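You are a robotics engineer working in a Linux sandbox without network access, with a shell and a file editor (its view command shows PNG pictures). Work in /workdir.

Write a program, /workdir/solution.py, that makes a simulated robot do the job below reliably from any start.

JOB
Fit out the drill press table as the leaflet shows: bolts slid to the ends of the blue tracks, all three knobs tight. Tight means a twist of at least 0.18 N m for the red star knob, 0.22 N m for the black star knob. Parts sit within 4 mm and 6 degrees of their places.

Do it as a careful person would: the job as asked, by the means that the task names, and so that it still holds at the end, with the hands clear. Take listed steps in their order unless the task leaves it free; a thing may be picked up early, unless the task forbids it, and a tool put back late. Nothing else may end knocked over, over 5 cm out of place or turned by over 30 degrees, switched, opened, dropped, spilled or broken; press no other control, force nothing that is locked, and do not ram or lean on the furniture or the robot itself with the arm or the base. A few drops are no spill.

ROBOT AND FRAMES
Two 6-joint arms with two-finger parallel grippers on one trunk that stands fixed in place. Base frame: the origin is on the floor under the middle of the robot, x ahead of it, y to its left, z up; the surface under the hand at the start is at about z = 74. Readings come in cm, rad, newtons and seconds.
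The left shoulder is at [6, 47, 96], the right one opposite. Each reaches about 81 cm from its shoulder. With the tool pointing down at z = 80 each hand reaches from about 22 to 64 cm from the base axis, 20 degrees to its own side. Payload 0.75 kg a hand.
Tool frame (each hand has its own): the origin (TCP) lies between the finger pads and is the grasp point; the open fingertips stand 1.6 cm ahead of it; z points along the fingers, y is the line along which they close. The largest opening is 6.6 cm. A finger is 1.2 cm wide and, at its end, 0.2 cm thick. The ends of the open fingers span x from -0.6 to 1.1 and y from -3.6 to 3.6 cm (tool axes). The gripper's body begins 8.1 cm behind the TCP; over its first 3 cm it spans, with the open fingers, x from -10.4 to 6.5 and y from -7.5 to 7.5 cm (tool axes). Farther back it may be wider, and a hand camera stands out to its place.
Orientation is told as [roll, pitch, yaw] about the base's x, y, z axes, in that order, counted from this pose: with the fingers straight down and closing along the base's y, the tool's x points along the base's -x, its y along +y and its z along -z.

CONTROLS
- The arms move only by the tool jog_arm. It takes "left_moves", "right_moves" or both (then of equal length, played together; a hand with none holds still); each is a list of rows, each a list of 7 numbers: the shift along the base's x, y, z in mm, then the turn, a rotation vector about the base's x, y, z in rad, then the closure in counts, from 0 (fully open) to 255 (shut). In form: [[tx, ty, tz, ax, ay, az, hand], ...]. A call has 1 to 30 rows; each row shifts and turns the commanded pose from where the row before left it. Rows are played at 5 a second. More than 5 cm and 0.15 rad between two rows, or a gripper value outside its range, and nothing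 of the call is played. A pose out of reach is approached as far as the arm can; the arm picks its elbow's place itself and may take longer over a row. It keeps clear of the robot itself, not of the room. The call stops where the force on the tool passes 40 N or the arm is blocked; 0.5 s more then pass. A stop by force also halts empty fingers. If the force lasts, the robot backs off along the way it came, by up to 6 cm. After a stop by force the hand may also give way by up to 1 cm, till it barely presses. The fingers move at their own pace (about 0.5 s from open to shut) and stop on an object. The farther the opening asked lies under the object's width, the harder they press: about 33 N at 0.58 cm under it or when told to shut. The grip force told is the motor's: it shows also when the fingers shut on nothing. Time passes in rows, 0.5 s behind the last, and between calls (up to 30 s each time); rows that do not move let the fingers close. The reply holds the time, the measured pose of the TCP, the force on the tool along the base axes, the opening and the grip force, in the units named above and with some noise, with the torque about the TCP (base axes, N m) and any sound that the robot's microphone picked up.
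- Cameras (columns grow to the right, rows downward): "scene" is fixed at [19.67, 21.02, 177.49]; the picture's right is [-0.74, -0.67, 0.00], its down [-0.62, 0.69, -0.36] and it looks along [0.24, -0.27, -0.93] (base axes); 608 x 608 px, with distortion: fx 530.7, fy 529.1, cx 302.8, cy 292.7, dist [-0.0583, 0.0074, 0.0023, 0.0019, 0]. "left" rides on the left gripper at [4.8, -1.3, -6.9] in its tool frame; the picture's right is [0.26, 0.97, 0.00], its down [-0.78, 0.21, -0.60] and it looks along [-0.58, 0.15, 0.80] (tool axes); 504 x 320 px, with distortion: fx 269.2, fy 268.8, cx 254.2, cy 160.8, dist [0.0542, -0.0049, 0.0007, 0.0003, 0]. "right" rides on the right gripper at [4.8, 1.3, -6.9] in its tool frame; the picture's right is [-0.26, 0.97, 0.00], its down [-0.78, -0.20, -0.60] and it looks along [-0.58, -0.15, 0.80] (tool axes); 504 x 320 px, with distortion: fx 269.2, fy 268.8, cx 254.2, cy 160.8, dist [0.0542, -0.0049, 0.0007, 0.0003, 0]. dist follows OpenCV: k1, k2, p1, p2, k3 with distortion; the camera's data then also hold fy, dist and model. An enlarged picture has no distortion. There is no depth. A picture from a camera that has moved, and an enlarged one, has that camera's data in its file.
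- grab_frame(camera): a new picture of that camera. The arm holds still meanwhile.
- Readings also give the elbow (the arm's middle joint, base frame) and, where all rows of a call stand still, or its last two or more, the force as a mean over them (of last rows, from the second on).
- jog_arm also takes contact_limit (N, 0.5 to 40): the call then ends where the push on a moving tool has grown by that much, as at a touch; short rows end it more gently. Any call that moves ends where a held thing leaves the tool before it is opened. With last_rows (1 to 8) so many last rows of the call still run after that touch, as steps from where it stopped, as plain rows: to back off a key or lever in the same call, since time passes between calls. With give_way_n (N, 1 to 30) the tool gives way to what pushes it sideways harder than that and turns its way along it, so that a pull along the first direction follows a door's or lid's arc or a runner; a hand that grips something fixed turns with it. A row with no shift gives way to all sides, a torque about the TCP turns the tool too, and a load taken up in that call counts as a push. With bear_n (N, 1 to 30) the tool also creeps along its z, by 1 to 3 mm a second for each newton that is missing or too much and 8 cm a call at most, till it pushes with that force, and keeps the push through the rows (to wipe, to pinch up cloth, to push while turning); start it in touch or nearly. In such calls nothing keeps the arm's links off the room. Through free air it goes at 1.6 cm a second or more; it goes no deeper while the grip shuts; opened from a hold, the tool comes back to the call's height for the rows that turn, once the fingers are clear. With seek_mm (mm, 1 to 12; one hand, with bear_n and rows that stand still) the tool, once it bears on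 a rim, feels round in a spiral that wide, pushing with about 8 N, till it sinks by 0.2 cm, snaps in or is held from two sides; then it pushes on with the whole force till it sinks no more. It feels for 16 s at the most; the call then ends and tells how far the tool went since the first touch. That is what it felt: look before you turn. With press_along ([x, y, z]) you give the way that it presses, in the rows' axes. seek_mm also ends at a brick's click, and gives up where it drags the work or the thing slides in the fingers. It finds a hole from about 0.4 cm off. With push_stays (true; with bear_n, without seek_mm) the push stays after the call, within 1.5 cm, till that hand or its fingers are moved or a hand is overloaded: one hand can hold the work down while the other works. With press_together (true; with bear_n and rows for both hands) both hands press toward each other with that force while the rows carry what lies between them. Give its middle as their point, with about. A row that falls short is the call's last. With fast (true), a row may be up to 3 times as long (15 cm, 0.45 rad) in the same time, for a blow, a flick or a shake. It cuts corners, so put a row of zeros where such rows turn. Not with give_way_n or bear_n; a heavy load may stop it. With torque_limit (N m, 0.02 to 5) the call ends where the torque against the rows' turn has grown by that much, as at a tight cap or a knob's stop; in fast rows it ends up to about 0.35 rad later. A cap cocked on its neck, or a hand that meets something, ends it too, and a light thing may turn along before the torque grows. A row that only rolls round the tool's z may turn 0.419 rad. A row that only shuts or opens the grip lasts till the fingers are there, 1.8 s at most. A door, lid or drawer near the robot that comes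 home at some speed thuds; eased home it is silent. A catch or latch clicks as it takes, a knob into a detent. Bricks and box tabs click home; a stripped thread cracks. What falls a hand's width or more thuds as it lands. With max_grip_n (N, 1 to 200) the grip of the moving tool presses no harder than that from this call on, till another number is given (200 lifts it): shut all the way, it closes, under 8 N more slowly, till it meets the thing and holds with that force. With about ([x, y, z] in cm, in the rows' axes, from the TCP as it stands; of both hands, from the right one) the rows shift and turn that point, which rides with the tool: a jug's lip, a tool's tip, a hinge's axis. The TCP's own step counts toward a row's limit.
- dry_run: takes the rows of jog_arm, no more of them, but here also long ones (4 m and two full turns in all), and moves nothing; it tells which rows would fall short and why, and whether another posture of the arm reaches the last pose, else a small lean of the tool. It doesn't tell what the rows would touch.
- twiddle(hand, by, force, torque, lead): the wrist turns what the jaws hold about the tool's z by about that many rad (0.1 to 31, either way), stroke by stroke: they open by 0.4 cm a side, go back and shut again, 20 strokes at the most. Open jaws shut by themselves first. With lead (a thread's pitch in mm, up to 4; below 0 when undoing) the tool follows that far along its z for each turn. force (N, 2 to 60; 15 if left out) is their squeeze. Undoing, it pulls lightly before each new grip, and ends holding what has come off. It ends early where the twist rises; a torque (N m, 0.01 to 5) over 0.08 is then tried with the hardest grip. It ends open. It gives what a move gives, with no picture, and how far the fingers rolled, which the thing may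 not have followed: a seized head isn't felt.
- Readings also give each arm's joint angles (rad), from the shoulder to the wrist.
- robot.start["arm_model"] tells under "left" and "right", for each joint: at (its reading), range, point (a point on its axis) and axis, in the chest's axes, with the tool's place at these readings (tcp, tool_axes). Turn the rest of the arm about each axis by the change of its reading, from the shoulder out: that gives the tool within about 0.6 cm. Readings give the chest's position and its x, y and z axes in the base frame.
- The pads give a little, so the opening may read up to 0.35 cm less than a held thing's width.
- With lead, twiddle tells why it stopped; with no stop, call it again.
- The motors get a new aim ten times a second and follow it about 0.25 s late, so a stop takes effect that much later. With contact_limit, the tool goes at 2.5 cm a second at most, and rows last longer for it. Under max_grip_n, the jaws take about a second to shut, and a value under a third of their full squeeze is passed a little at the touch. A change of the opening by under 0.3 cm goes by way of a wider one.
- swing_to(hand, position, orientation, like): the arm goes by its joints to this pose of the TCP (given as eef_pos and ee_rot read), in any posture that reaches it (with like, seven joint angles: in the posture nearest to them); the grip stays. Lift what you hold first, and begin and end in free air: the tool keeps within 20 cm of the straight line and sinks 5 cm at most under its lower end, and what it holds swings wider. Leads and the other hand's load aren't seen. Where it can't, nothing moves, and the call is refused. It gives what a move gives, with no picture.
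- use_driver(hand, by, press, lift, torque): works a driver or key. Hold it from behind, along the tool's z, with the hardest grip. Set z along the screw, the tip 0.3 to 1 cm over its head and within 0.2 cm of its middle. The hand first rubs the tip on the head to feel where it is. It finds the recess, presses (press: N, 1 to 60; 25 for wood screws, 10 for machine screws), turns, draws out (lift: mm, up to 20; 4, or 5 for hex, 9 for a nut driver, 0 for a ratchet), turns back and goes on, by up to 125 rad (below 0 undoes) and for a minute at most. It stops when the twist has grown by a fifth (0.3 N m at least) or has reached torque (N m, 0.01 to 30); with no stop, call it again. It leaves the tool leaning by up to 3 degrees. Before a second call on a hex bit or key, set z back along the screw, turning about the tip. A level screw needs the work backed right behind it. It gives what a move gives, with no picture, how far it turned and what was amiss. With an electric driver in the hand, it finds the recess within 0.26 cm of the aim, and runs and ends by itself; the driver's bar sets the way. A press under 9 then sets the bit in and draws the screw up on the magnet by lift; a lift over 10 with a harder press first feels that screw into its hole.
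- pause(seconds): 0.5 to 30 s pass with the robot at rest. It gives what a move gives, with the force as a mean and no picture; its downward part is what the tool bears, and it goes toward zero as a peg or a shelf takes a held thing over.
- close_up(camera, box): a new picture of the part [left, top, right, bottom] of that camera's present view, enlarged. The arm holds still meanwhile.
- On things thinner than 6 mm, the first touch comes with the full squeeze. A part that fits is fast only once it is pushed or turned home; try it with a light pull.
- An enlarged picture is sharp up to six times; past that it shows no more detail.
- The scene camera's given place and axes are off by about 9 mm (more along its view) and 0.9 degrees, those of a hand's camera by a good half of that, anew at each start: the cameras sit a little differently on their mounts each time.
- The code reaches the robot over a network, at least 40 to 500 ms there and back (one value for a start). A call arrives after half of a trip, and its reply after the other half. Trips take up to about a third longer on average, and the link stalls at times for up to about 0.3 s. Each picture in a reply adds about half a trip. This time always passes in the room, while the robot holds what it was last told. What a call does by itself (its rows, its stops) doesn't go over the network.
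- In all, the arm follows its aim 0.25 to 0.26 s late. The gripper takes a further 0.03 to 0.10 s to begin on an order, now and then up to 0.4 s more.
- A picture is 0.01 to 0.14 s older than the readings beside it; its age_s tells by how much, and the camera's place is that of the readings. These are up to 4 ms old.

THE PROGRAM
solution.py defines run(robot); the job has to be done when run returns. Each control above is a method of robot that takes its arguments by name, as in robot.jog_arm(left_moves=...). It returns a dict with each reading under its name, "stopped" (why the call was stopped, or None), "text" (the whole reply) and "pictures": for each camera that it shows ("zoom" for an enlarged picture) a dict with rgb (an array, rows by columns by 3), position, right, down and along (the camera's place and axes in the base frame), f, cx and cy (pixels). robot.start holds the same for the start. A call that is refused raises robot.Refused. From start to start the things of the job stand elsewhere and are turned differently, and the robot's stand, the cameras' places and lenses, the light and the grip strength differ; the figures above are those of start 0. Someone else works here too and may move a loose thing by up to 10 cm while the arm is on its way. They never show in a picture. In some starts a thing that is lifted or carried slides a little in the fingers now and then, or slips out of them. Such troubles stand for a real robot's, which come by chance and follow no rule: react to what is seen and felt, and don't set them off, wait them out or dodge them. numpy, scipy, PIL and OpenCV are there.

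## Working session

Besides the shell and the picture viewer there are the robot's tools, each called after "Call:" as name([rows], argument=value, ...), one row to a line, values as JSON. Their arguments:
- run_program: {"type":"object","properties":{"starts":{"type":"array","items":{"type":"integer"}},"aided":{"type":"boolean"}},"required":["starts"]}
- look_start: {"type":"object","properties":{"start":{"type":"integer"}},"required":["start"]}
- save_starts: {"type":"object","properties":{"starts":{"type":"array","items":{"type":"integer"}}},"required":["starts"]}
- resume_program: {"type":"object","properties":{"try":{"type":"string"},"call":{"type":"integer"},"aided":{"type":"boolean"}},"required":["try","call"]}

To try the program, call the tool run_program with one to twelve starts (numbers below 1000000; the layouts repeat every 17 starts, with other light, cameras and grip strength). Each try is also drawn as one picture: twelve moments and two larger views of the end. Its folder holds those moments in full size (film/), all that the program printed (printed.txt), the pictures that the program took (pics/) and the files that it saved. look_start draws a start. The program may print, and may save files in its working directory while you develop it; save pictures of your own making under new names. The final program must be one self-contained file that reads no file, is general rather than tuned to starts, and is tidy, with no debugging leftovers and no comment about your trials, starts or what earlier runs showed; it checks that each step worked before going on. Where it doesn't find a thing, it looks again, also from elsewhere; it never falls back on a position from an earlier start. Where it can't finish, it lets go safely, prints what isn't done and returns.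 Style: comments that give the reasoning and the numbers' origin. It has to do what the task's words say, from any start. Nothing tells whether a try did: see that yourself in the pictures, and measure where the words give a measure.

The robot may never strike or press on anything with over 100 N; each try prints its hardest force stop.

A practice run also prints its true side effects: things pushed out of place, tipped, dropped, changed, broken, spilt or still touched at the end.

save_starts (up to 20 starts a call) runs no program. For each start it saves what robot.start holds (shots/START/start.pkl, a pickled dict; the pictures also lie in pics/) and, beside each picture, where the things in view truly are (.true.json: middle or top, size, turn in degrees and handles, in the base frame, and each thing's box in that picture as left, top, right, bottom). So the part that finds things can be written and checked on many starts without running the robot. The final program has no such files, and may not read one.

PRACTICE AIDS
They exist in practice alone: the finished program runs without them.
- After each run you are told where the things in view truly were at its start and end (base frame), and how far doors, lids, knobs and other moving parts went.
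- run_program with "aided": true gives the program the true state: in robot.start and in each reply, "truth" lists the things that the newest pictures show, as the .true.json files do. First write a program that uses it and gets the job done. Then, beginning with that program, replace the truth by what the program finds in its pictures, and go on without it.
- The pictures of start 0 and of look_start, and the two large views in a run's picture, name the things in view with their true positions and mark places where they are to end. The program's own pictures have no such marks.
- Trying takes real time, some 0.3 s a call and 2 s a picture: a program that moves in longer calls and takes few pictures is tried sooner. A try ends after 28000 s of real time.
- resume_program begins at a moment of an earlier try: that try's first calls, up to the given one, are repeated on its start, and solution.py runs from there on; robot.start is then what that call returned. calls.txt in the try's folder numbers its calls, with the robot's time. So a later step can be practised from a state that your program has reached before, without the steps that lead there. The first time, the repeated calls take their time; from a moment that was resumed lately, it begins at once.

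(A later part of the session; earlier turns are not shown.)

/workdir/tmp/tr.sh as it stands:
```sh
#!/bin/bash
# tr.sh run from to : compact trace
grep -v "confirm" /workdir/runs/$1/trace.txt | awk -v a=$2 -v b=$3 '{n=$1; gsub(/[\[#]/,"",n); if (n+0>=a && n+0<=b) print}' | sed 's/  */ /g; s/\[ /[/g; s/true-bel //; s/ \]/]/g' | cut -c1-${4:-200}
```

```bash
cd /workdir && cat src/dev.py; ls runs | tail -15; tmp/tr.sh 018_start55 545 580 220
```

```text
# ================================================================ development only
import ctypes, gzip, os, pickle, sys, threading, time, traceback, types
np.set_printoptions(precision=2, suppress=True, linewidth=200)
LIMIT = 4200; TRUTH = {}
class Dev:
    n = 0; fails = 0; shares = []; seen = []; log = []; truth = {}; pics = 0; t0 = 0; t = 0; k = 0
    def __init__(s, robot):
        s.r = robot; s.start = robot.start; s.Refused = robot.Refused; s.keep('start', {}, robot.start)
    def keep(s, name, kw, r):
        d = {k: v for k, v in r.items() if k not in ('pictures', 'text')}
        if r.get('stopped') or name not in ('jog_arm', 'grab_frame', 'close_up', 'start', 'swing_to'):
            note('   #%d %s %s' % (Dev.n, name, ' | '.join(l for l in r['text'].split('\n') if not l.startswith(('left_', 'right_', 'chest', 't:')) and 'joints allow' not in l)))
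        else:
            for l in r['text'].split('\n'):
                if 'sound' in l or 'heard' in l: note('   #%d %s' % (Dev.n, l))
        Dev.t = r.get('t', Dev.t); Dev.log.append((name, kw, d))
        if r.get('truth'):
            Dev.truth = r['truth']
            for t in r['truth']: TRUTH[t['name'], tuple(t['centre'])] = t
    def __getattr__(s, name):
        def call(**kw):
            if time.time() - Dev.t0 > LIMIT: raise KeyboardInterrupt('watchdog')
            Dev.n += 1; Dev.pics += name in ('grab_frame', 'close_up')
            r = getattr(s.r, name)(**kw); s.keep(name, kw, r); return r
        return call
def note(*a):
    if os.environ.get('MOCK') or os.environ.get('NOSNAP'): print(*a, flush=True)
    else:
        with open('trace.txt', 'a') as f: print(*a, file=f)
def say(*a): note('[%d t%.0f]' % (Dev.n, Dev.t), *a)
def true_of(name):
    return [(t['centre'], t['yaw'], t['tilt']) for t in Dev.truth if name in t['name']]
def overlay(picture, thing, others, label):
    back = inv(picture.camera.pose())
    scene = [(t.shape, back @ t.pose(), t.pose()[2, :3]) for t in {thing, *others} if t.known]
    e = Edges(picture, thing.shape, back @ thing.pose(), scene)
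    if not hasattr(picture, 'vis'):
        picture.vis = np.ascontiguousarray(np.clip(picture.rgb[..., ::-1], 0, 255).astype(np.uint8)); Dev.k += 1; picture.tag = '%04d_%d' % (Dev.n, Dev.k % 10); picture.line = 0
    if len(e.points):
        e.scan(3); off, ok = e.pick(np.zeros(len(e.points)), 1.5)
        for q, o in zip(e.pixels, ok): cv2.circle(picture.vis, tuple(np.rint(q * 16).astype(int).tolist()), 14, (0, 255, 0) if o else (255, 0, 255), -1, cv2.LINE_AA, 4)
    picture.line += 1
    cv2.putText(picture.vis, label, (3, picture.vis.shape[0] + 8 - 13 * picture.line), 0, 0.42, (0, 255, 255), 1)
    cv2.imwrite('o%s.jpg' % picture.tag, picture.vis, [1, 88])
_align = align
def align(picture, thing, others, *a, **k):
    r = _align(picture, thing, others, *a, **k); Dev.shares.append('%s %.2f' % (thing.name[:5], r[0] or -1))
    return r
_fit = Cell.fit
def fit(self, picture, thing, *a, **k):
    Dev.shares = []; r = _fit(self, picture, thing, *a, **k); Dev.seen.append(' '.join(Dev.shares[:1] + [s.split()[-1] for s in Dev.shares[1:]]))
    if not os.environ.get('MOCK') and any('-1' not in s for s in Dev.shares): overlay(picture, thing, self.scenery(), Dev.seen[-1] + ' %s' % r)
    return r
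Cell.fit = fit
_confirm = Cell.confirm
def confirm(self, eye, picture, thing, *a):
    Dev.shares = []; r = _confirm(self, eye, picture, thing, *a); note('   confirm %s %s %s %.2f' % (thing.name, a[0][:2, 3], ' '.join(s.split()[-1] for s in Dev.shares), r[0])); return r
Cell.confirm = confirm
def truth_for(thing):
    key = {'table': 'press table', 'black knob': 'black', 'red knob': 'red star', 'fence': 'cherry fence'}.get(thing.name, thing.name)
    c = apply(thing.pose(), thing.shape.high[2] / 2 * UP); ts = [t for t in Dev.truth if key in t['name']]
    return min(ts, key=lambda t: norm(c - t['centre'])) if ts else None
def versus(job, part):
    """Belief and truth of a part in the table's axes."""
    T = inv(job.table.pose()) @ part.pose(); c = apply(T, part.shape.high[2] / 2 * UP)
    s = '%s bel %s y%.0f t%.1f' % (part.name, c, np.degrees(yaw_of(T)), np.degrees(np.arccos(min(1, T[2, 2]))))
    a, b = truth_for(part), truth_for(job.table)
    if a and b:
        B = level(*b['centre'][:2], BENCH, yaw_of(job.table.pose()) + np.clip(wrap(np.radians(b['yaw']) - yaw_of(job.table.pose())), -1, 1) * (abs(wrap(np.radians(b['yaw']) - yaw_of(job.table.pose()))) > .02))
        s += ' | true-bel %s y%.0f tilt %s' % (apply(inv(B), a['centre']) - c, np.degrees(wrap(np.radians(a['yaw'] - b['yaw']) - yaw_of(T), part.shape.period)), a['tilt'])
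    return s
def named_shapes():
    return {**{k: v for k, v in globals().items() if isinstance(v, Shape)}}
def register():
    m = types.ModuleType('solution'); m.__dict__.update(globals()); sys.modules['solution'] = m
    for v in list(globals().values()):
        if isinstance(v, type) and v.__module__ == __name__: v.__module__ = 'solution'
def snap(job, name, a, k):
    if os.environ.get('MOCK') or os.environ.get('NOSNAP'): return
    names = {id(v): n for n, v in named_shapes().items()}
    class P(pickle.Pickler):
        def persistent_id(s, o):
            if isinstance(o, Shape): return ('shape', names.get(id(o)))
            if isinstance(o, Dev): return ('robot',)
            if isinstance(o, dict) and 'stopped' in o: return ('reply', pickle.dumps({k: v for k, v in o.items() if k not in ('pictures', 'arm_model')}))
            if isinstance(o, np.ndarray) and o.ndim == 3 and o.size > 300000: return ('rgb', getattr(o, 'shape'))
    with gzip.open('s%04d_%s.pkl' % (Dev.n, name), 'wb', 1) as f: P(f).dump((job, name, a, k, Dev.n, Dev.pics))
def unsnap(path, robot):
    class U(pickle.Unpickler):
        def persistent_load(s, p):
            return named_shapes().get(p[1]) if p[0] == 'shape' else robot if p[0] == 'robot' else pickle.loads(p[1]) if p[0] == 'reply' else None
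        def find_class(s, module, name):
            return globals()[name] if module == 'solution' else super().find_class(module, name)
    job, name, a, k, Dev.n, Dev.pics = U(gzip.open(path)).load()
    for arm in job.arms: arm.note(arm.reply) if 0 else refresh(arm)
    return job, name, a, k
def refresh(arm):
    if not hasattr(arm, 'jaws'): arm.jaws = arm.fingers[0]; arm.jaws.name = 'fingers'; arm.jaws.put(np.eye(4), np.zeros(6), arm)
    arm.jaws.shape = jaws_shape(round(arm.gap, 2))
def trace(cls, name, after=None, before=None):
    f = getattr(cls, name)
    def g(self, *a, **k):
        if not any(isinstance(x, Picture) for x in a): snap(self, name, a, k)
        if before: say(name, before(self, *a, **k))
        r = f(self, *a, **k)
        if after: say(name, after(self, r, *a, **k), '<%s>' % ', '.join(Dev.seen[-5:])); Dev.seen = []
        return r
    setattr(cls, name, g)
def errs(j):
    out = []
    for t in j.things:
        if not t.known or t.parent: continue
        key = {'table': 'press table', 'black knob': 'black', 'red knob': 'red star', 'fence': 'cherry fence'}.get(t.name, t.name)
        ts = [x for x in TRUTH.values() if key in x['name']]; P = t.pose()
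        if ts and t.name != 'leaflet':
            x = min(ts, key=lambda x: norm(P[:2, 3] - x['centre'][:2])); out.append('%s %.1f/%.0f' % (t.name[:3], norm(P[:2, 3] - x['centre'][:2]), np.degrees(wrap(yaw_of(P) - np.radians(x['yaw']), t.shape.period))))
    return ' '.join(out) + ' leaf %s' % j.leaflet.known + ' off ' + ' '.join(str(np.rint(j.belief.x[a.offsets] * 1e3).astype(int)) for a in j.arms)
trace(Job, 'calibrate', lambda j, r, arm: '%s %s' % (r, j.belief.x[arm.camera.own][:3])); trace(Job, 'recognise', lambda j, r, t: '%s %s' % (t.name, r))
trace(Job, 'recover', before=lambda j: 'doubted %s' % [t.name for t in j.things if t.doubted]); trace(Job, 'hook', lambda j, r, by: errs(j)); trace(Job, 'relocate', lambda j, r, t: versus(j, t))
for _n in ('fit_bolt', 'fit_plain', 'fit_knob', 'place_table'): trace(Job, _n)
trace(Job, 'push_home', lambda j, r, p: '%s short %.2f' % (p.name, p.short()), lambda j, p: 'before %.2f' % p.short())
trace(Job, 'survey', lambda j, r: errs(j))
trace(Job, 'route', lambda j, r: '%s %s' % (r[0][-1], [t.name for t in r[1]]))
trace(Job, 'grasp', lambda j, r, arm, part: '%s %s %s gap %.2f lean %.0f miss %s' % (arm.side, part.name, r, arm.gap, np.degrees(np.arccos(-arm.pose()[2, 2])), arm.miss(part.pose() @ part.grips[part.grip], part.pad())[:3]))
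trace(Job, 'watch', lambda j, r, arm, seat, *a: 'miss %s %s hand %s F %s %s' % (seat.miss(arm.held)[:3], np.degrees(seat.miss(arm.held)[3:]).round(), apply(arm.held.local(), arm.held.middle) - arm.held.pad(), np.round(arm.reply[arm.side + '_force']), versus(j, arm.held).split('|')[-1]))
trace(Job, 'inspect', lambda j, r, arm, part: '%s %s %s' % (part.seated(), part.seat.miss(part)[:3], versus(j, part)))
trace(Job, 'set_aside', lambda j, r, part, *a: versus(j, part))
trace(Job, 'pull', lambda j, r, way: errs(j))
trace(Job, 'regrip', lambda j, r, arm: 'short %.2f %s off %s %s' % (j.fence.short(), arm.held.seat.miss(arm.held)[:3], apply(arm.held.local(), arm.held.middle) - arm.held.pad(), versus(j, arm.held).split('|')[-1]))
_roll = Arm.roll
def roll(arm, by, *a):
    r = _roll(arm, by, *a)
    if by > 0: say('  tighten q6 %.3f tw %.2f gap %.2f' % (arm.q[5], arm.twist(), arm.gap))
    return r
Arm.roll = roll
_print = print
def print(*a, **k):
    _print(*a, **k)
    if str(a[0]).startswith(('Trying', 'Giving')) and not os.environ.get('MOCK'): say('!!', *a, '<%s>' % ', '.join(Dev.seen[-5:]))
    Dev.fails += str(a[0]).startswith('Trying')
    if Dev.fails > 9: Dev.fails = 0; raise KeyboardInterrupt('too many failures')
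def guarded(main):
    def run(robot):
        register(); Dev.t0 = time.time(); me = threading.get_ident(); done = threading.Event()
        def dog():
            last = -1
            while not done.wait(120):
                if Dev.n == last or time.time() - Dev.t0 > LIMIT + 60:
                    print('WATCHDOG', flush=True)
                    ctypes.pythonapi.PyThreadState_SetAsyncExc(ctypes.c_ulong(me), ctypes.py_object(KeyboardInterrupt))
                    if not done.wait(60): os._exit(3)
                last = Dev.n
        threading.Thread(target=dog, daemon=True).start()
        try: main(Dev(robot))
        except BaseException as e:
            m = '%r at %s' % (e, ' '.join('%s:%d' % (f.name, f.lineno) for f in traceback.extract_tb(e.__traceback__) if f.name != 'g')); print(m); say(m)
        finally:
            done.set(); print('end; pictures', Dev.pics, 'cpu %.0f real %.0f' % (time.process_time(), time.time() - Dev.t0)); pickle.dump(Dev.log, open('log.pkl', 'wb'))
    return run
def resumed(robot):
    import base64, io
    job, name, a, k = unsnap(io.BytesIO(base64.b64decode(SNAP)), robot)
    for arm in job.arms: arm.robot = robot; arm.reply = robot.start
    return job, name, a, k
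017_start37
017_start40
017_start41
018_start53
018_start55
018_start56
018_start58
018_start59
018_start60
018_start61
018_start62
018_start64
018_start65
018_start66
018_start67
[557 t1106] grasp left black knob True gap 3.58 lean 0 miss [0.12 -0.13 0.1] <table 0.86, black 0.63 0.55, table 0.72 0.70, black 0.78, black 0.66>
[561 t1113] watch miss [0.06 -0.04 4.75] [-0. -0. 0.] hand [-0.16 0.01 -0.11] F [-7. 13. -0.] [0.01 -0.02 0.01] y-2 tilt 2 <black 0.60 0.64 0.66 0.64, table 0.96, fence 0.92, bolt -1.00>
[564 t1120] watch miss [-0.05 0.03 1.41] [0. -0. -0.] hand [-0.15 0.01 -0.13] F [1. -3. 5.] [0.09 -0.03 0.05] y-2 tilt 2 <black 0.76 0.76, table 0.96, fence 0.77 0.77, bolt -1.00>
[566 t1124] watch miss [-0.01 0.12 0.53] [0. -0. -0.] hand [-0.14 0.02 -0.14] F [1. -3. 8.] [0.06 -0. 0.13] y-2 tilt 1 <black 0.73 0.77, table 0.96, fence 0.81, bolt -1.00>
 #569 heard: thud
[572 t1144] !! Trying again: the black knob is not where it was. <table 0.99, fence 0.88, bolt -1.00, black 0.02 0.04>
[572 t1144] recover doubted ['black knob']
```

```bash
cd /workdir && tmp/tr.sh 018_start64 620 655 220; cat tmp/lg.py
```

```text
[620 t1253] inspect True [0.02 -0.06 -0.01] stop block bel [2.64 6.16 5.22] y-0 t0.2 | [0.08 0.01 0.08] y-1 tilt 0 <table 0.89, fence 0.77 0.77, table 0.89, fence 0.62, stop 0.94>
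[632 t1280] grasp right red knob True gap 2.62 lean 0 miss [-0.02 -0.02 0.11] <red k 1.00, red k 0.91, red k 0.82>
[636 t1287] watch miss [0.05 -0.01 4.95] [-0. -0. -0.] hand [0.02 -0.01 -0.14] F [-10. -14. -1.] [0.06 -0.06 0.01] y-0 tilt 1 <red k 0.84, table 0.91, fence 0.83>
[639 t1293] watch miss [0.07 -0.05 1.35] [-0. 0. 0.] hand [0.03 -0.01 -0.13] F [3. 3. 5.] [0.02 0.01 0.01] y0 tilt 1 <red k 0.83, table 0.83, fence 1.00>
[641 t1296] watch miss [0.23 -0.13 0.84] [-0. -0. -0.] hand [0.03 -0.01 -0.12] F [2. 3. 4.] [0.08 0.04 0.02] y-0 tilt 2 <red k 0.83, table 0.80, fence 1.00>
[647 t1314] !! Trying again: the red knob is not where it was. <table 0.83, fence 0.73 0.73, red k -1.00 -1.00>
[647 t1314] recover doubted ['red knob']
"""lg.py run from to side names..: readings and truth per call"""
import pickle,sys,numpy as np
L=pickle.load(open('/workdir/runs/%s/log.pkl'%sys.argv[1],'rb')); s=sys.argv[4]
for i in range(int(sys.argv[2]),int(sys.argv[3])+1):
    n,k,d=L[i]
    if s+'_eef_pos' not in d: print(i,n); continue
    t=' '.join('%s%s y%.0f t%s'%(x['name'][:3],x['centre'],x['yaw'],x['tilt']) for x in d.get('truth',[]) if any(w in x['name'] for w in sys.argv[5:]))
    print(i,n[:5],len(k.get(s+'_moves',[])),d[s+'_eef_pos'],np.round(d[s+'_force']).astype(int),d[s+'_finger_gap'],t,(d.get('stopped') or '')[:20])
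```

```bash
cd /workdir && python3 tmp/lg.py 018_start55 562 572 left black | cut -c1-220; python3 tmp/lg.py 018_start64 637 647 right "red" | cut -c1-220; for r in runs/018_*; do echo $r; grep -B1 -m40 "regrip" $r/trace.txt | grep -A1 watch | grep -v '^--' | sed 's/  */ /g; s/\[ /[/g' | cut -c1-150; done
```

```text
562 jog_a 10 [26.23, 12.83, 83.91] [ 1 -2  6] 3.58 bla[26.1, 12.1, 83.0] y36 t1 bla[28.8, -6.5, 81.3] y7 t0 
563 jog_a 10 [26.18, 12.83, 83.86] [ 1 -3  5] 3.58 bla[26.0, 12.2, 82.9] y36 t2 bla[28.8, -6.5, 81.3] y7 t0 
564 close_up
565 jog_a 10 [26.11, 12.89, 82.98] [ 1 -3  8] 3.58 bla[25.9, 12.2, 82.1] y36 t1 bla[28.8, -6.5, 81.3] y7 t0 
566 close_up
567 jog_a 26 [26.26, 13.04, 82.95] [0 4 5] 3.58 bla[25.7, 12.5, 82.1] y-151 t5 bla[28.8, -6.5, 81.3] y7 t0 
568 jog_a 2 [26.26, 13.01, 82.94] [ 6 -7  1] 3.58 bla[25.8, 12.5, 82.1] y-151 t5 bla[28.8, -6.5, 81.3] y7 t0 
569 jog_a 4 [26.3, 13.02, 82.95] [-1  1  0] 6.55 bla[-34.3, 49.0, 2.6] y-157 t19 bla[28.8, -6.5, 81.3] y7 t0 
570 jog_a 4 [26.23, 13.04, 84.47] [  1  -1 -10] 6.55 bla[-53.2, 56.0, 1.1] y112 t180 bla[28.8, -6.5, 81.3] y7 t0 
571 jog_a 16 [26.31, 12.9, 84.74] [ 2 -4 -7] 6.55 bla[-53.2, 56.0, 1.1] y112 t180 bla[28.8, -6.5, 81.3] y7 t0 
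572 grab_frame
637 jog_a 10 [34.11, -6.55, 84.69] [0 1 4] 2.62 red[33.9, -6.0, 83.6] y78 t1 
638 jog_a 10 [34.07, -6.47, 84.71] [3 3 5] 2.62 red[33.8, -5.9, 83.6] y78 t1 
639 close_up
640 jog_a 10 [34.16, -6.34, 84.2] [2 3 4] 2.62 red[33.9, -5.8, 83.1] y78 t2 
641 close_up
642 jog_a 24 [34.19, -6.22, 84.19] [ -7 -10   3] 2.62 red[34.0, -5.8, 83.1] y-100 t2 
643 jog_a 2 [34.2, -6.23, 84.28] [-6 -9 -4] 2.62 red[33.9, -5.8, 83.2] y-100 t2 
644 jog_a 4 [34.22, -6.19, 84.31] [ 1  2 -2] 6.58 red[34.0, -2.7, 81.4] y98 t90 
645 jog_a 4 [34.35, -5.99, 86.11] [ 1 -1 -8] 6.58 red[34.0, -2.7, 81.4] y98 t90 
646 jog_a 16 [34.33, -5.9, 86.45] [ 4  7 -6] 6.58 red[34.0, -2.7, 81.4] y98 t90 
647 grab_frame
runs/018_start53
[429 t757] watch miss [-0.07 0.03 0.51] [0. 0. -0.] hand [0.07 0.01 -0.2 ] F [6. -13. 9.] true-bel [0.1 -0.02 0.11] y-1 tilt 1 <black 0.63 0.61 0.63 0
[439 t784] regrip short 0.10 [0.08 0.09 0.37] off [0.02 0. -0.1 ] true-bel [-0.03 0.01 0.16] y-1 tilt 1 <table 0.78, fence 0.91, bolt -1.00, black 0.8
[729 t1444] watch miss [-0.03 -0.01 0.61] [0. -0. 0.] hand [0.01 0.01 -0.04] F [2. -7. 10.] true-bel [-0.03 0.07 0.05] y-1 tilt 0 <red k 0.68 0.68 0.6
[737 t1465] regrip short 0.12 [-0.04 -0.03 0.54] off [-0.03 0. -0.12] true-bel [-0.03 -0. 0.12] y2 tilt 0 <table 0.88, fence 0.88, red k 0.76 0.77>
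runs/018_start55
[428 t792] watch miss [-0.04 -0.1 0.65] [-0. 0. 0.] hand [0.09 -0.01 -0.16] F [3. 4. 6.] true-bel [0.03 0.15 0.14] y0 tilt 1 <black 0.81, table 0.94, 
[437 t815] regrip short 0.12 [0.12 0.05 0.48] off [-0.09 0. 0.05] true-bel [0.08 -0.02 0.11] y2 tilt 1 <table 0.80, fence 0.83, bolt -1.00, black 0.65
runs/018_start56
runs/018_start58
runs/018_start59
[397 t776] watch miss [0.03 -0.07 0.58] [-0. -0. -0.] hand [0.01 0.03 -0.09] F [4. 3. 6.] true-bel [0.05 0.21 0.07] y0 tilt 0 <black 0.81, table 0.96,
[405 t800] regrip short 0.06 [0.03 0.11 0.44] off [0.04 0. -0.08] true-bel [0.13 -0.01 0.12] y-0 tilt 0 <table 0.70 0.81, fence 0.95, bolt -1.00, blac
[529 t1096] watch miss [-0.06 -0.01 0.57] [0. 0. 0.] hand [0.12 0.03 0. ] F [1. -2. 5.] true-bel [0.13 -0.11 0.1 ] y-2 tilt 1 <black 0.76 0.76, table 
[537 t1119] regrip short 0.06 [0.08 0.09 0.31] off [-0.02 0. 0.11] true-bel [0.04 -0.1 0.25] y-1 tilt 2 <table 0.93, fence 0.90, bolt -1.00, black 0.8
[657 t1418] watch miss [0.03 -0.03 0.63] [0. 0. -0.] hand [0.04 -0.01 -0.05] F [9. 16. 12.] true-bel [0.07 -0.01 0.04] y1 tilt 0 <red k 0.86, table 0.
[665 t1438] regrip short 0.05 [-0.11 0.08 0.51] off [-0. 0. 0.03] true-bel [0.21 -0.12 0.05] y2 tilt 0 <table 0.98, fence 0.93, red k 0.84>
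runs/018_start60
[373 t715] watch miss [0.05 -0. 0.65] [-0. -1. -0.] hand [0. 0.01 -0.28] F [3. 4. 5.] true-bel [-0.12 -0.03 0. ] y1 tilt 0 <black 0.76 0.77, table 0.9
[381 t735] regrip short 0.16 [0.05 0.07 0.5 ] off [0.04 0. -0. ] true-bel [-0.02 -0.12 0.06] y1 tilt 0 <table 0.97, fence 0.84, bolt -1.00, black 0.66
[507 t1036] watch miss [-0.08 -0.03 0.47] [-1. -0. -0.] hand [-0.02 -0.05 -0.07] F [3. -4. 10.] true-bel [-0.04 0.16 0.11] y-1 tilt 1 <black 0.65 0.69
[516 t1059] regrip short 0.08 [0.04 0. 0.28] off [0.06 0. -0.06] true-bel [-0.03 0.06 0.2 ] y0 tilt 0 <table 0.89, fence 0.84, bolt -1.00, black 0.84>
[668 t1409] watch miss [-0.02 -0.03 0.63] [0. -0. -0.] hand [-0.07 0.01 -0.14] F [3. -4. 8.] true-bel [0.02 0.07 0.03] y-0 tilt 0 <red k 0.78, table 0
[676 t1430] regrip short 0.07 [-0.04 0.14 0.45] off [-0.06 0. 0.01] true-bel [-0.06 -0.12 0.21] y-1 tilt 0 <table 0.79, fence 0.74 0.74, red k 0.78 0.
runs/018_start61
[610 t1128] watch miss [0.06 -0.18 0.83] [-0. 0. 0.] hand [-0.14 -0.01 -0.13] F [2. 4. 6.] true-bel [-0.17 0.06 0.11] y-0 tilt 1 <black 0.74 0.77, tab
[620 t1154] regrip short 0.05 [-0.02 0.09 0.44] off [0.04 0. -0.12] true-bel [-0.01 -0.1 0.11] y1 tilt 0 <table 0.93, fence 0.80, bolt -1.00, black 0.
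runs/018_start62
[310 t554] watch miss [-0.04 0.07 0.55] [0. 1. -0.] hand [-0.01 -0.03 -0.21] F [2. 1. 7.] true-bel [0. -0.04 0.13] y1 tilt 1 <black 0.80, table 0.81, 
[318 t575] regrip short -0.04 [0.06 -0.03 0.48] off [0.01 0. -0.09] true-bel [-0.13 -0.03 0.08] y2 tilt 0 <table 0.95, fence 0.95, bolt -1.00, black 0
[474 t915] watch miss [-0.03 0.02 0.54] [0. 1. -0.] hand [0.15 -0.01 -0.23] F [15. 11. 11.] true-bel [-0. -0.16 0.12] y1 tilt 1 <black 0.75 0.81, tabl
[482 t936] regrip short 0.22 [0.03 -0.07 0.41] off [-0.18 0. -0.03] true-bel [-0.28 -0.19 0.15] y1 tilt 1 <table 0.76 0.79, fence 0.83, bolt -1.00, bl
[672 t1342] watch miss [0.02 -0.01 0.66] [0. -0. -0.] hand [-0.05 -0. -0.35] F [4. 2. 10.] true-bel [-0.06 0.04 -0. ] y0 tilt 0 <red k 0.77 0.78, tabl
[681 t1364] regrip short 0.25 [0.02 0.07 0.53] off [-0.02 0. 0. ] true-bel [-0.1 -0.13 0.13] y0 tilt 0 <table 0.86, fence 0.76 0.76, red k 0.97>
runs/018_start64
[404 t728] watch miss [0.01 -0.11 0.57] [-0. 0. 0.] hand [0.01 -0.02 -0.2 ] F [3. 4. 7.] true-bel [0.06 0.16 0.16] y1 tilt 1 <black 0.77 0.79, table 0
[414 t753] regrip short 0.16 [-0.02 0.14 0.51] off [-0.09 0. -0.06] true-bel [0.13 0.11 0.11] y1 tilt 1 <table 0.95, fence 0.85, bolt -1.00, black 0.7
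[504 t972] watch miss [-0.06 -0.1 0.52] [-0. 0. -0.] hand [0.08 -0.04 -0.08] F [1. -2. 5.] true-bel [0.14 -0.02 0.13] y-0 tilt 0 <black 0.78, table 0.
[514 t997] regrip short 0.10 [-0.05 0.09 0.41] off [-0.17 0. 0.01] true-bel [0.24 -0.13 0.15] y2 tilt 1 <table 0.84, fence 0.81, bolt -1.00, black 0.6
runs/018_start65
[391 t753] watch miss [0.02 0.03 0.55] [-1. 1. -0.] hand [-0.1 -0. -0.2] F [8. 6. 7.] true-bel [0.03 0. 0.11] y0 tilt 1 <black 0.74 0.81, table 0.80, 
[401 t781] regrip short 0.08 [-0. 0.07 0.52] off [0.04 0. -0.06] true-bel [0.02 0.09 0.04] y-0 tilt 0 <table 0.84, fence 0.99, bolt -1.00, black 0.72 
[509 t1048] watch miss [0.05 -0.01 0.56] [-1. 1. -0.] hand [-0.02 -0.02 -0.05] F [3. 3. 6.] true-bel [0.02 0.05 0.16] y1 tilt 1 <black 0.83, table 0.9
[517 t1070] regrip short 0.12 [0.13 0.03 0.61] off [0.05 0. -0.12] true-bel [-0.04 0.02 0.01] y-1 tilt 0 <table 0.99, fence 0.99, bolt -1.00, black 0.
[671 t1429] watch miss [0.01 0.01 0.61] [0. 0. 0.] hand [-0.06 -0.01 -0.06] F [4. 1. 6.] true-bel [-0.03 -0. 0.04] y-0 tilt 0 <red k 0.80, table 0.79,
[680 t1453] regrip short 0.09 [0. -0. 0.47] off [-0.06 0. 0.08] true-bel [-0.03 0.01 0.08] y1 tilt 0 <table 0.81, fence 0.90, red k 0.77 0.83>
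runs/018_start66
runs/018_start67
[368 t658] watch miss [-0.1 -0.09 0.49] [-0. 0. -0.] hand [0.08 -0.01 0.01] F [7. 4. 7.] true-bel [-0. 0.03 0.14] y0 tilt 0 <black 0.83, table 1.00, f
[376 t678] regrip short 0.07 [-0.02 -0.01 0.46] off [0.06 0. -0.1 ] true-bel [-0.09 -0.05 0.07] y-0 tilt 0 <table 0.83, fence 0.98, bolt -1.00, black 
[474 t906] watch miss [-0.05 -0.11 0.55] [0. 0. -0.] hand [0.1 -0.02 -0.05] F [2. 3. 6.] true-bel [0.03 0.08 0.18] y1 tilt 1 <black 0.81, table 0.94, 
[482 t926] regrip short 0.10 [0.01 -0.08 0.51] off [0.11 0. -0.01] true-bel [-0.01 -0.04 0.01] y1 tilt 0 <table 0.87, fence 0.99, bolt -1.00, black 0.
[640 t1272] watch miss [-0.01 -0.01 0.61] [0. 0. -0.] hand [-0.03 0. -0.16] F [2. 1. 8.] true-bel [0.03 0.03 0.06] y1 tilt 0 <red k 0.82, table 0.80, 
[648 t1294] regrip short 0.11 [0.04 0.04 0.45] off [-0.02 0. -0.2 ] true-bel [-0.11 -0.12 0.11] y2 tilt 0 <table 0.86, fence 0.89, red k 0.95>
```

```bash
cd /workdir && cat tmp/t7.py; timeout 250 python3 tmp/t7.py 2>&1 | cut -c1-230 | head -70
```

```text
import sys,os,glob,pickle; os.environ['NOSNAP']='1'; sys.path[:0]=['/workdir','/workdir/tmp']
import solution as S, numpy as np
for run in sorted(glob.glob('/workdir/runs/01[78]_*')):
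    L=pickle.load(open(run+'/log.pkl','rb'))
    for f in sorted(glob.glob(run+'/s*_watch.pkl'))[:40]:
        job,name,a,k=S.unsnap(f,None); arm,seat=a[:2]; b=arm.held
        if b.name=='insert' and seat is b.seat: break
        if b.name!='bolt' or seat is not b.entrance or seat.miss(b)[2]>0.6: continue
        n=S.Dev.n; T=S.inv(job.table.pose())@arm.pose()
        out=S.unit((arm.pose()[:3,3]-arm.chain.shoulder)*(1,1,0))@job.table.pose()[:3,1]
        tr=lambda i:min([t for t in L[i][2]['truth'] if 'bolt' in t['name']],key=lambda t:S.norm(t['centre']-b.pose()[:3,3]))
        j=n
        while L[j-1][0]=='jog_arm': j-=1
        print(run[-2:],n,arm.side[0],'closing vs track %2.0f'%np.degrees(np.arccos(abs(T[1,1]))),'lean %2.0f'%np.degrees(np.arccos(-T[2,2])),'outward %5.2f'%out,'pred',seat.miss(b)[:3],'Fz',[round(L[i][2][arm.side+'_force'][2]) for i in (j-2,*range(j,n+1))],'z',[tr(i)['centre'][2] for i in range(j,n+1)],'read',[L[i][2][arm.side+'_eef_pos'][2] for i in (*range(j,n+1),n+2)],'tilt',tr(n)['tilt'],tr(n+2)['tilt'] if 'truth' in L[n+2][2] else '')
29 103 r closing vs track 74 lean 10 outward -0.90 pred [ 0.06  1.58 -0.09] Fz [-4, -3, -4] z [78.3, 78.3] read [80.83, 80.82, 80.82] tilt 1 1
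29 147 r closing vs track 45 lean 25 outward -0.75 pred [-0.02  1.53 -0.08] Fz [-4, -6, -4] z [78.3, 78.3] read [80.61, 80.62, 80.63] tilt 1 1
34 108 r closing vs track 44 lean 31 outward -0.68 pred [ 0.04  1.77 -0.06] Fz [-6, -6, -4] z [78.3, 78.3] read [80.96, 80.97, 80.94] tilt 0 1
34 162 r closing vs track 89 lean  0 outward -0.84 pred [ 0.08  1.31 -0.01] Fz [-4, -3, -5] z [78.3, 78.3] read [80.56, 80.57, 80.55] tilt 0 0
35 80 r closing vs track 73 lean 25 outward -0.96 pred [-0.08  1.71 -0.17] Fz [-5, -5, 8, -4] z [78.5, 78.3, 78.3] read [80.79, 80.57, 80.56, 80.58] tilt 0 0
35 160 l closing vs track 30 lean 18 outward  0.55 pred [-0.15  1.66 -0.12] Fz [3, 3, 2] z [78.3, 78.3] read [81.02, 80.99, 81.02] tilt 0 2
37 132 l closing vs track 44 lean  0 outward  0.94 pred [0.06 1.99 0.02] Fz [3, 16, 11] z [78.3, 78.3] read [80.43, 80.45, 80.43] tilt 3 3
37 179 r closing vs track 44 lean 10 outward  0.02 pred [-0.1   1.5  -0.14] Fz [4, 10, 3] z [78.3, 78.3] read [80.83, 80.83, 80.84] tilt 1 1
40 213 l closing vs track 31 lean  1 outward  0.72 pred [-0.35  1.82 -0.04] Fz [4, 9, 8] z [78.3, 78.3] read [80.69, 80.71, 80.67] tilt 4 5
40 290 l closing vs track 29 lean  2 outward  0.92 pred [-0.25  1.84 -0.18] Fz [4, 12, 8] z [78.3, 78.3] read [80.58, 80.55, 80.44] tilt 3 5
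53 126 l closing vs track 74 lean 19 outward -0.75 pred [-0.14  1.2  -0.05] Fz [6, 10, -4] z [78.2, 78.3] read [80.62, 80.65, 80.68] tilt 2 2
53 175 l closing vs track 59 lean 25 outward -0.54 pred [-0.16  1.67 -0.07] Fz [4, 8, -4] z [78.2, 78.3] read [80.78, 80.81, 80.85] tilt 2 2
55 202 l closing vs track 30 lean 11 outward -0.64 pred [-0.13  1.65 -0.15] Fz [5, 8, -4] z [78.2, 78.3] read [80.62, 80.6, 80.62] tilt 2 2
55 250 r closing vs track 44 lean 19 outward -0.79 pred [0.07 1.68 0.03] Fz [-5, -4, -4] z [78.3, 78.3] read [80.69, 80.7, 80.71] tilt 1 1
56 308 r closing vs track 60 lean 12 outward  0.28 pred [-0.57  1.33  0.17] Fz [4, 10, 4] z [78.3, 78.4] read [80.9, 81.02, 81.23] tilt 9 2
56 316 r closing vs track 60 lean 20 outward  0.29 pred [-0.42  1.52  0.14] Fz [5, 8, 8, 8] z [78.3, 78.3, 78.4] read [80.94, 80.92, 81.01, 80.93] tilt 12 23
58 102 r closing vs track 75 lean  9 outward  0.30 pred [-0.24  1.17  0.08] Fz [5, 9, 5] z [78.3, 78.4] read [80.86, 80.9, 80.95] tilt 5 17
59 133 l closing vs track 14 lean  0 outward -0.32 pred [-0.09  1.29 -0.06] Fz [6, 10, -2] z [78.3, 78.3] read [80.75, 80.77, 80.78] tilt 1 1
59 181 r closing vs track 89 lean 36 outward -0.97 pred [ 0.    1.65 -0.05] Fz [-6, -6, -7] z [78.3, 78.3] read [80.33, 80.36, 80.37] tilt 0 1
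60 137 l closing vs track 89 lean 17 outward -0.99 pred [ 0.02  1.64 -0.08] Fz [-4, -5, -3] z [78.3, 78.3] read [80.68, 80.7, 80.71] tilt 1 1
60 184 r closing vs track 43 lean  1 outward -0.18 pred [ 0.21  1.72 -0.06] Fz [-3, 11, -5] z [78.2, 78.3] read [80.63, 80.69, 80.72] tilt 3 3
61 151 l closing vs track 16 lean 31 outward -0.92 pred [-0.06  1.49 -0.12] Fz [6, 8, -5] z [78.3, 78.3] read [80.74, 80.76, 80.77] tilt 0 0
61 216 r closing vs track 30 lean 18 outward -0.48 pred [ 0.03  1.7  -0.06] Fz [-5, -4, -3] z [78.3, 78.3] read [80.7, 80.69, 80.69] tilt 1 1
62 84 r closing vs track 45 lean 25 outward -0.58 pred [0.   1.48 0.01] Fz [-5, -4, -4] z [78.3, 78.3] read [80.93, 80.94, 80.92] tilt 0 0
62 131 r closing vs track 76 lean  1 outward -0.75 pred [-0.03  1.56 -0.11] Fz [-5, -3, -5] z [78.3, 78.3] read [80.75, 80.74, 80.76] tilt 1 1
64 156 r closing vs track 29 lean 25 outward -0.56 pred [ 0.06  1.61 -0.13] Fz [-6, -4, -5] z [78.3, 78.3] read [80.53, 80.51, 80.53] tilt 1 1
64 200 r closing vs track 43 lean 10 outward -0.72 pred [ 0.1   1.64 -0.12] Fz [4, 7, -5] z [78.3, 78.3] read [80.67, 80.66, 80.66] tilt 1 0
65 133 r closing vs track 44 lean 31 outward -0.75 pred [-0.11  1.73 -0.08] Fz [-4, -6, -7] z [78.3, 78.3] read [80.81, 80.81, 80.83] tilt 0 0
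65 178 r closing vs track 75 lean  0 outward -0.91 pred [ 0.04  1.76 -0.11] Fz [-5, -5, -5] z [78.3, 78.3] read [80.17, 80.18, 80.19] tilt 0 1
66 110 r closing vs track 88 lean  1 outward  0.96 pred [-0.22  2.02  0.03] Fz [4, 12, 13, 18, 13] z [78.3, 78.3, 78.3, 78.4] read [80.52, 80.53, 80.53, 80.47, 80.41] tilt 13 16
67 109 r closing vs track 75 lean 10 outward -0.95 pred [ 0.03  1.66 -0.08] Fz [-5, -4, -4] z [78.3, 78.3] read [80.78, 80.78, 80.78] tilt 1 1
67 153 r closing vs track 58 lean 25 outward -0.81 pred [-0.06  1.77 -0.11] Fz [-6, -6, -5] z [78.3, 78.3] read [81.04, 81.05, 81.05] tilt 0 0
```

```bash
cd /workdir && tmp/tr.sh 018_start55 0 130 200 | head -20; for s in 53 59 61 62 65; do echo == $s; grep -B3 '!!' runs/018_start$s/trace.txt | sed 's/  */ /g; s/\[ /[/g; s/true-bel //' | cut -c1-210; done; grep -n "#" runs/018_start65/trace.txt | cut -c1-220 | head
```

```text
[10 t22] calibrate True [-0.1 0.03 0.07] <finge 1.00, finge 1.00>
[15 t29] calibrate True [-0.13 0.34 -0.04] <finge 1.00, finge 1.00>
[36 t62] !! Trying again: the fence is not where it was. <stop -1.00, black -1.00, black -1.00, red k -1.00, fence 0.57 0.57 0.57>
[36 t62] recover doubted ['fence']
[41 t70] recognise fence True <black -1.00, black -1.00, red k -1.00, fence 0.57 0.57 0.57, fence 0.65 0.77>
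[41 t70] relocate fence bel [21.59 2.78 2.83] y-106 t0.0 | [0.15 0.26 -0.03] y0 tilt 0 <>
[48 t84] calibrate True [-0.11 0.01 0.12] <finge 1.00, finge 1.00>
[53 t90] calibrate True [-0.11 0.32 -0.01] <finge 0.99, finge 1.00>
[84 t135] !! Trying again: the fence is not where it was. <stop -1.00, black -1.00, black -1.00, red k -1.00, fence 0.57 0.57 0.57>
[84 t135] recover doubted ['fence']
[89 t143] recognise fence True <black -1.00, black -1.00, red k -1.00, fence 0.57 0.57 0.57, fence 0.88>
[89 t143] relocate fence bel [21.63 2.85 2.8] y-106 t0.1 | [0.15 -0.11 -0.] y0 tilt 0 <>
[96 t156] calibrate True [-0.12 0.02 0.09] <finge 1.00, finge 1.00>
[101 t163] calibrate True [-0.13 0.32 0.02] <finge 1.00, finge 0.99>
== 53
[269 t470] grasp left washer True gap 2.20 lean 36 miss [0.05 -0.05 0.2 ] <hardw 0.97, washe 0.97, hardw 0.85, washe 0.95, washe 0.93>
[273 t480] watch miss [-0.22 0.27 4.66] [-1. -2. 0.] hand [-0.17 0.02 0.49] F [-11. 6. 2.] [0.35 -0.36 0.49] y-2 tilt 1 <washe 0.45 0.50 0.59 0.61, table 0.47 0.47, fence 0.82, bolt 1.00>
[276 t486] watch miss [0.08 -0.06 1.74] [0. -0. 0.] hand [-0.2 0.02 0.49] F [4. -3. 6.] [0.3 -0.32 0.47] y-2 tilt 1 <washe 0.53 0.54 0.56 0.52, table -1.00, fence 0.61 0.61, bolt 1.00>
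[278 t491] !! Trying again: the washer is not to be made out in the hand. <washe 0.21 0.48 0.51 0.37>
--
[287 t516] watch miss [0.05 0.01 1.81] [-0. -0. 0.] hand [-0.06 -0.03 -0.17] F [0. -3. 6.] [0.08 -0.08 -0.03] y2 tilt 5 <washe 0.76 0.78, table 0.73 0.73, fence 0.60 0.60, bolt -1.00>
[289 t520] watch miss [-0.08 0. 0.59] [0. 0. 0.] hand [-0.05 -0.03 -0.17] F [1. -3. 9.] [0.11 -0.04 -0.02] y2 tilt 6 <washe 0.80, table 0.72 0.72, fence 0.58 0.57, bolt 1.00>
[296 t529] inspect False [-0.07 0.02 0.11] washer bel [9.47 6.23 6.23] y-88 t4.9 | [0.17 -0.16 -0.13] y-4 tilt 0 <bolt 0.76 0.75, table 0.79, fence 0.76, bolt 0.96, washe 0.75 0.93>
[296 t529] !! Trying again: the washer does not sit in its place. <>
--
[364 t641] inspect True [0.03 0.06 0.03] washer bel [-9.43 6.2 6.18] y-90 t0.6 | [0.08 -0.03 -0.08] y2 tilt 0 <bolt -1.00, table 0.78, fence 0.56, bolt 1.00, washe 0.81>
[364 t641] push_home before 0.13
[364 t641] push_home fence short 0.13 <>
[370 t654] !! Trying again: the black knob is not where it was. <black 0.93, black -1.00 -1.00>
--
[529 t1015] watch miss [0.1 0.06 1.61] [1. -1. 0.] hand [0.08 -0.06 0.99] F [-2. -3. 6.] [0.05 -0.04 0.08] y0 tilt 4 <black 0.70 0.66 0.66, table 0.94, fence 0.99, bolt 0.87>
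[531 t1020] watch miss [-0. 0. 0.62] [-0. 0. 0.] hand [0.08 -0.06 0.97] F [0. -4. 8.] [0.05 0.02 0.08] y0 tilt 1 <black 0.70 0.72 0.73, table 0.98, fence 0.94, bolt -1.00>
 #532 jog_arm stopped in row 24 (left hand): the torque grew by the amount asked; the commanded pose is now the measured one
[532 t1030] !! Trying again: the black knob is not where it was. <>
== 59
[309 t610] watch miss [0.04 -0.04 1.62] [0. -0. 0.] hand [0.04 -0.01 -0.04] F [4. 8. 5.] [0.04 -0.09 0.04] y5 tilt 1 <washe 0.96, table 0.99, fence 0.65 0.65, bolt -1.00>
[311 t614] watch miss [-0.01 -0.05 0.48] [-0. 0. 0.] hand [0.05 -0.01 -0.04] F [-1. -6. 5.] [0.06 -0.15 0.04] y6 tilt 0 <washe 0.97, table 0.97, fence 0.64 0.64, bolt 1.00>
[318 t623] inspect False [-0.11 0.1 0.13] washer bel [9.31 6.35 6.22] y170 t5.0 | [0.07 -0.25 -0.12] y1 tilt 0 <bolt 0.72 0.72, table 0.99, fence 0.78, bolt 0.96, washe 0.66 0.93>
[318 t623] !! Trying again: the washer does not sit in its place. <>
== 61
[58 t107] watch miss [-0. 0.03 0.1 ] [-0. 0. 0.] hand [0.05 0. -0.06] F [4. -2. 4.] [-0.12 -0.01 0.06] y-0 tilt 0 <fence 1.00>
[64 t115] inspect False [20.98 -0.64 -2.46] fence bel [20.99 5.6 2.74] y-79 t0.1 | [-0.08 0.07 0.06] y-0 tilt 0 <table 0.95, fence 0.97>
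[64 t115] set_aside fence bel [20.99 5.6 2.74] y-79 t0.1 | [-0.08 0.07 0.06] y-0 tilt 0 <>
[70 t125] !! Trying again: the red knob is not where it was. <red k 0.87, red k -1.00 -1.00>
--
[370 t643] watch miss [-0.01 0.11 0.62] [0. 1. -0.] hand [0.19 -0. -0. ] F [1. -2. 7.] [-0.1 0.1 0.02] y-5 tilt 1 <washe 0.91, table 0.98, fence 0.81, bolt 0.94>
[372 t645] watch miss [0.01 0.09 0.07] [-0. 0. 0.] hand [0.19 -0. 0. ] F [1. 0. 7.] [-0.09 0.02 0.06] y-4 tilt 0 <washe 0.92, table 0.93, fence 0.80, bolt 0.88>
[379 t652] inspect False [-0.01 0.11 -0.02] washer bel [9.54 6.39 6.06] y-161 t6.8 | [-0.02 -0.03 0.04] y7 tilt 0 <bolt 1.00, table 1.00, fence 0.91, bolt 1.00, washe 0.72 0.92>
[379 t652] !! Trying again: the washer does not sit in its place. <>
== 62
[340 t640] regrip short 0.13 [0.07 -0.07 0.29] off [0.04 0. -0.2 ] [-0.1 -0.06 0.08] y2 tilt 0 <table 0.95, fence 0.94, bolt -1.00, black 0.78 0.78>
[350 t670] regrip short 0.20 [0.06 -0.1 0.17] off [-0.01 0. -0.15] [-0.13 -0.05 0.1 ] y3 tilt 1 <table 0.93, fence 0.95, bolt -1.00, black 0.83>
[361 t700] regrip short 0.37 [0.08 -0.11 0.05] off [0.09 0. -0.22] [-0.1 -0.09 0.13] y3 tilt 1 <table 0.94, fence 0.93, bolt -1.00, black 0.91>
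[361 t700] !! Trying again: the fence has slid back. <>
== 65
[198 t385] grasp right bolt True gap 0.61 lean 1 miss [0.07 0.07 0.04] <table 0.97, bolt 0.79, table 0.82, bolt 0.95, bolt 0.98>
[206 t399] inspect True [0.05 -0.01 -0.01] bolt bel [9.55 6.21 4.27] y177 t0.3 | [0.06 0.08 0.03] y2 tilt 0 <table 0.88, table 0.88, bolt 0.83>
[206 t399] push_home bolt short 0.01 <>
[215 t422] !! Trying again: the insert is not where it was. <inser 0.96, inser 0.03 0.04>
--
 #267 jog_arm stops so far: 1, the hardest at 40 N | stopped in row 3 (left hand): the force on the tool passed its limit at 40 N (the readings are from after the stop); the commanded pose is now the measured o
 #270 jog_arm stops so far: 2, the hardest at 40 N | stopped in row 4 (left hand): the force on the tool passed its limit at 40 N (the readings are from after the stop); the commanded pose is now the measured o
 #273 jog_arm stops so far: 3, the hardest at 40 N | stopped in row 4 (left hand): the force on the tool passed its limit at 40 N (the readings are from after the stop); the commanded pose is now the measured o
[273 t536] !! Trying again: the arm is blocked on its way. <>
62:   #267 jog_arm stops so far: 1, the hardest at 40 N | stopped in row 3 (left hand): the force on the tool passed its limit at 40 N (the readings are from after the stop); the commanded pose is now the measured one
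63:   #270 jog_arm stops so far: 2, the hardest at 40 N | stopped in row 4 (left hand): the force on the tool passed its limit at 40 N (the readings are from after the stop); the commanded pose is now the measured one
64:   #273 jog_arm stops so far: 3, the hardest at 40 N | stopped in row 4 (left hand): the force on the tool passed its limit at 40 N (the readings are from after the stop); the commanded pose is now the measured one
103:   #466 jog_arm stops so far: 3, the hardest at 40 N | stopped in row 28 (right hand): the torque grew by the amount asked; the commanded pose is now the measured one
133:   #577 jog_arm stops so far: 3, the hardest at 40 N | stopped in row 30 (right hand): the torque grew by the amount asked; the commanded pose is now the measured one
167:   #739 jog_arm stops so far: 3, the hardest at 40 N | stopped in row 28 (right hand): the torque grew by the amount asked; the commanded pose is now the measured one
```

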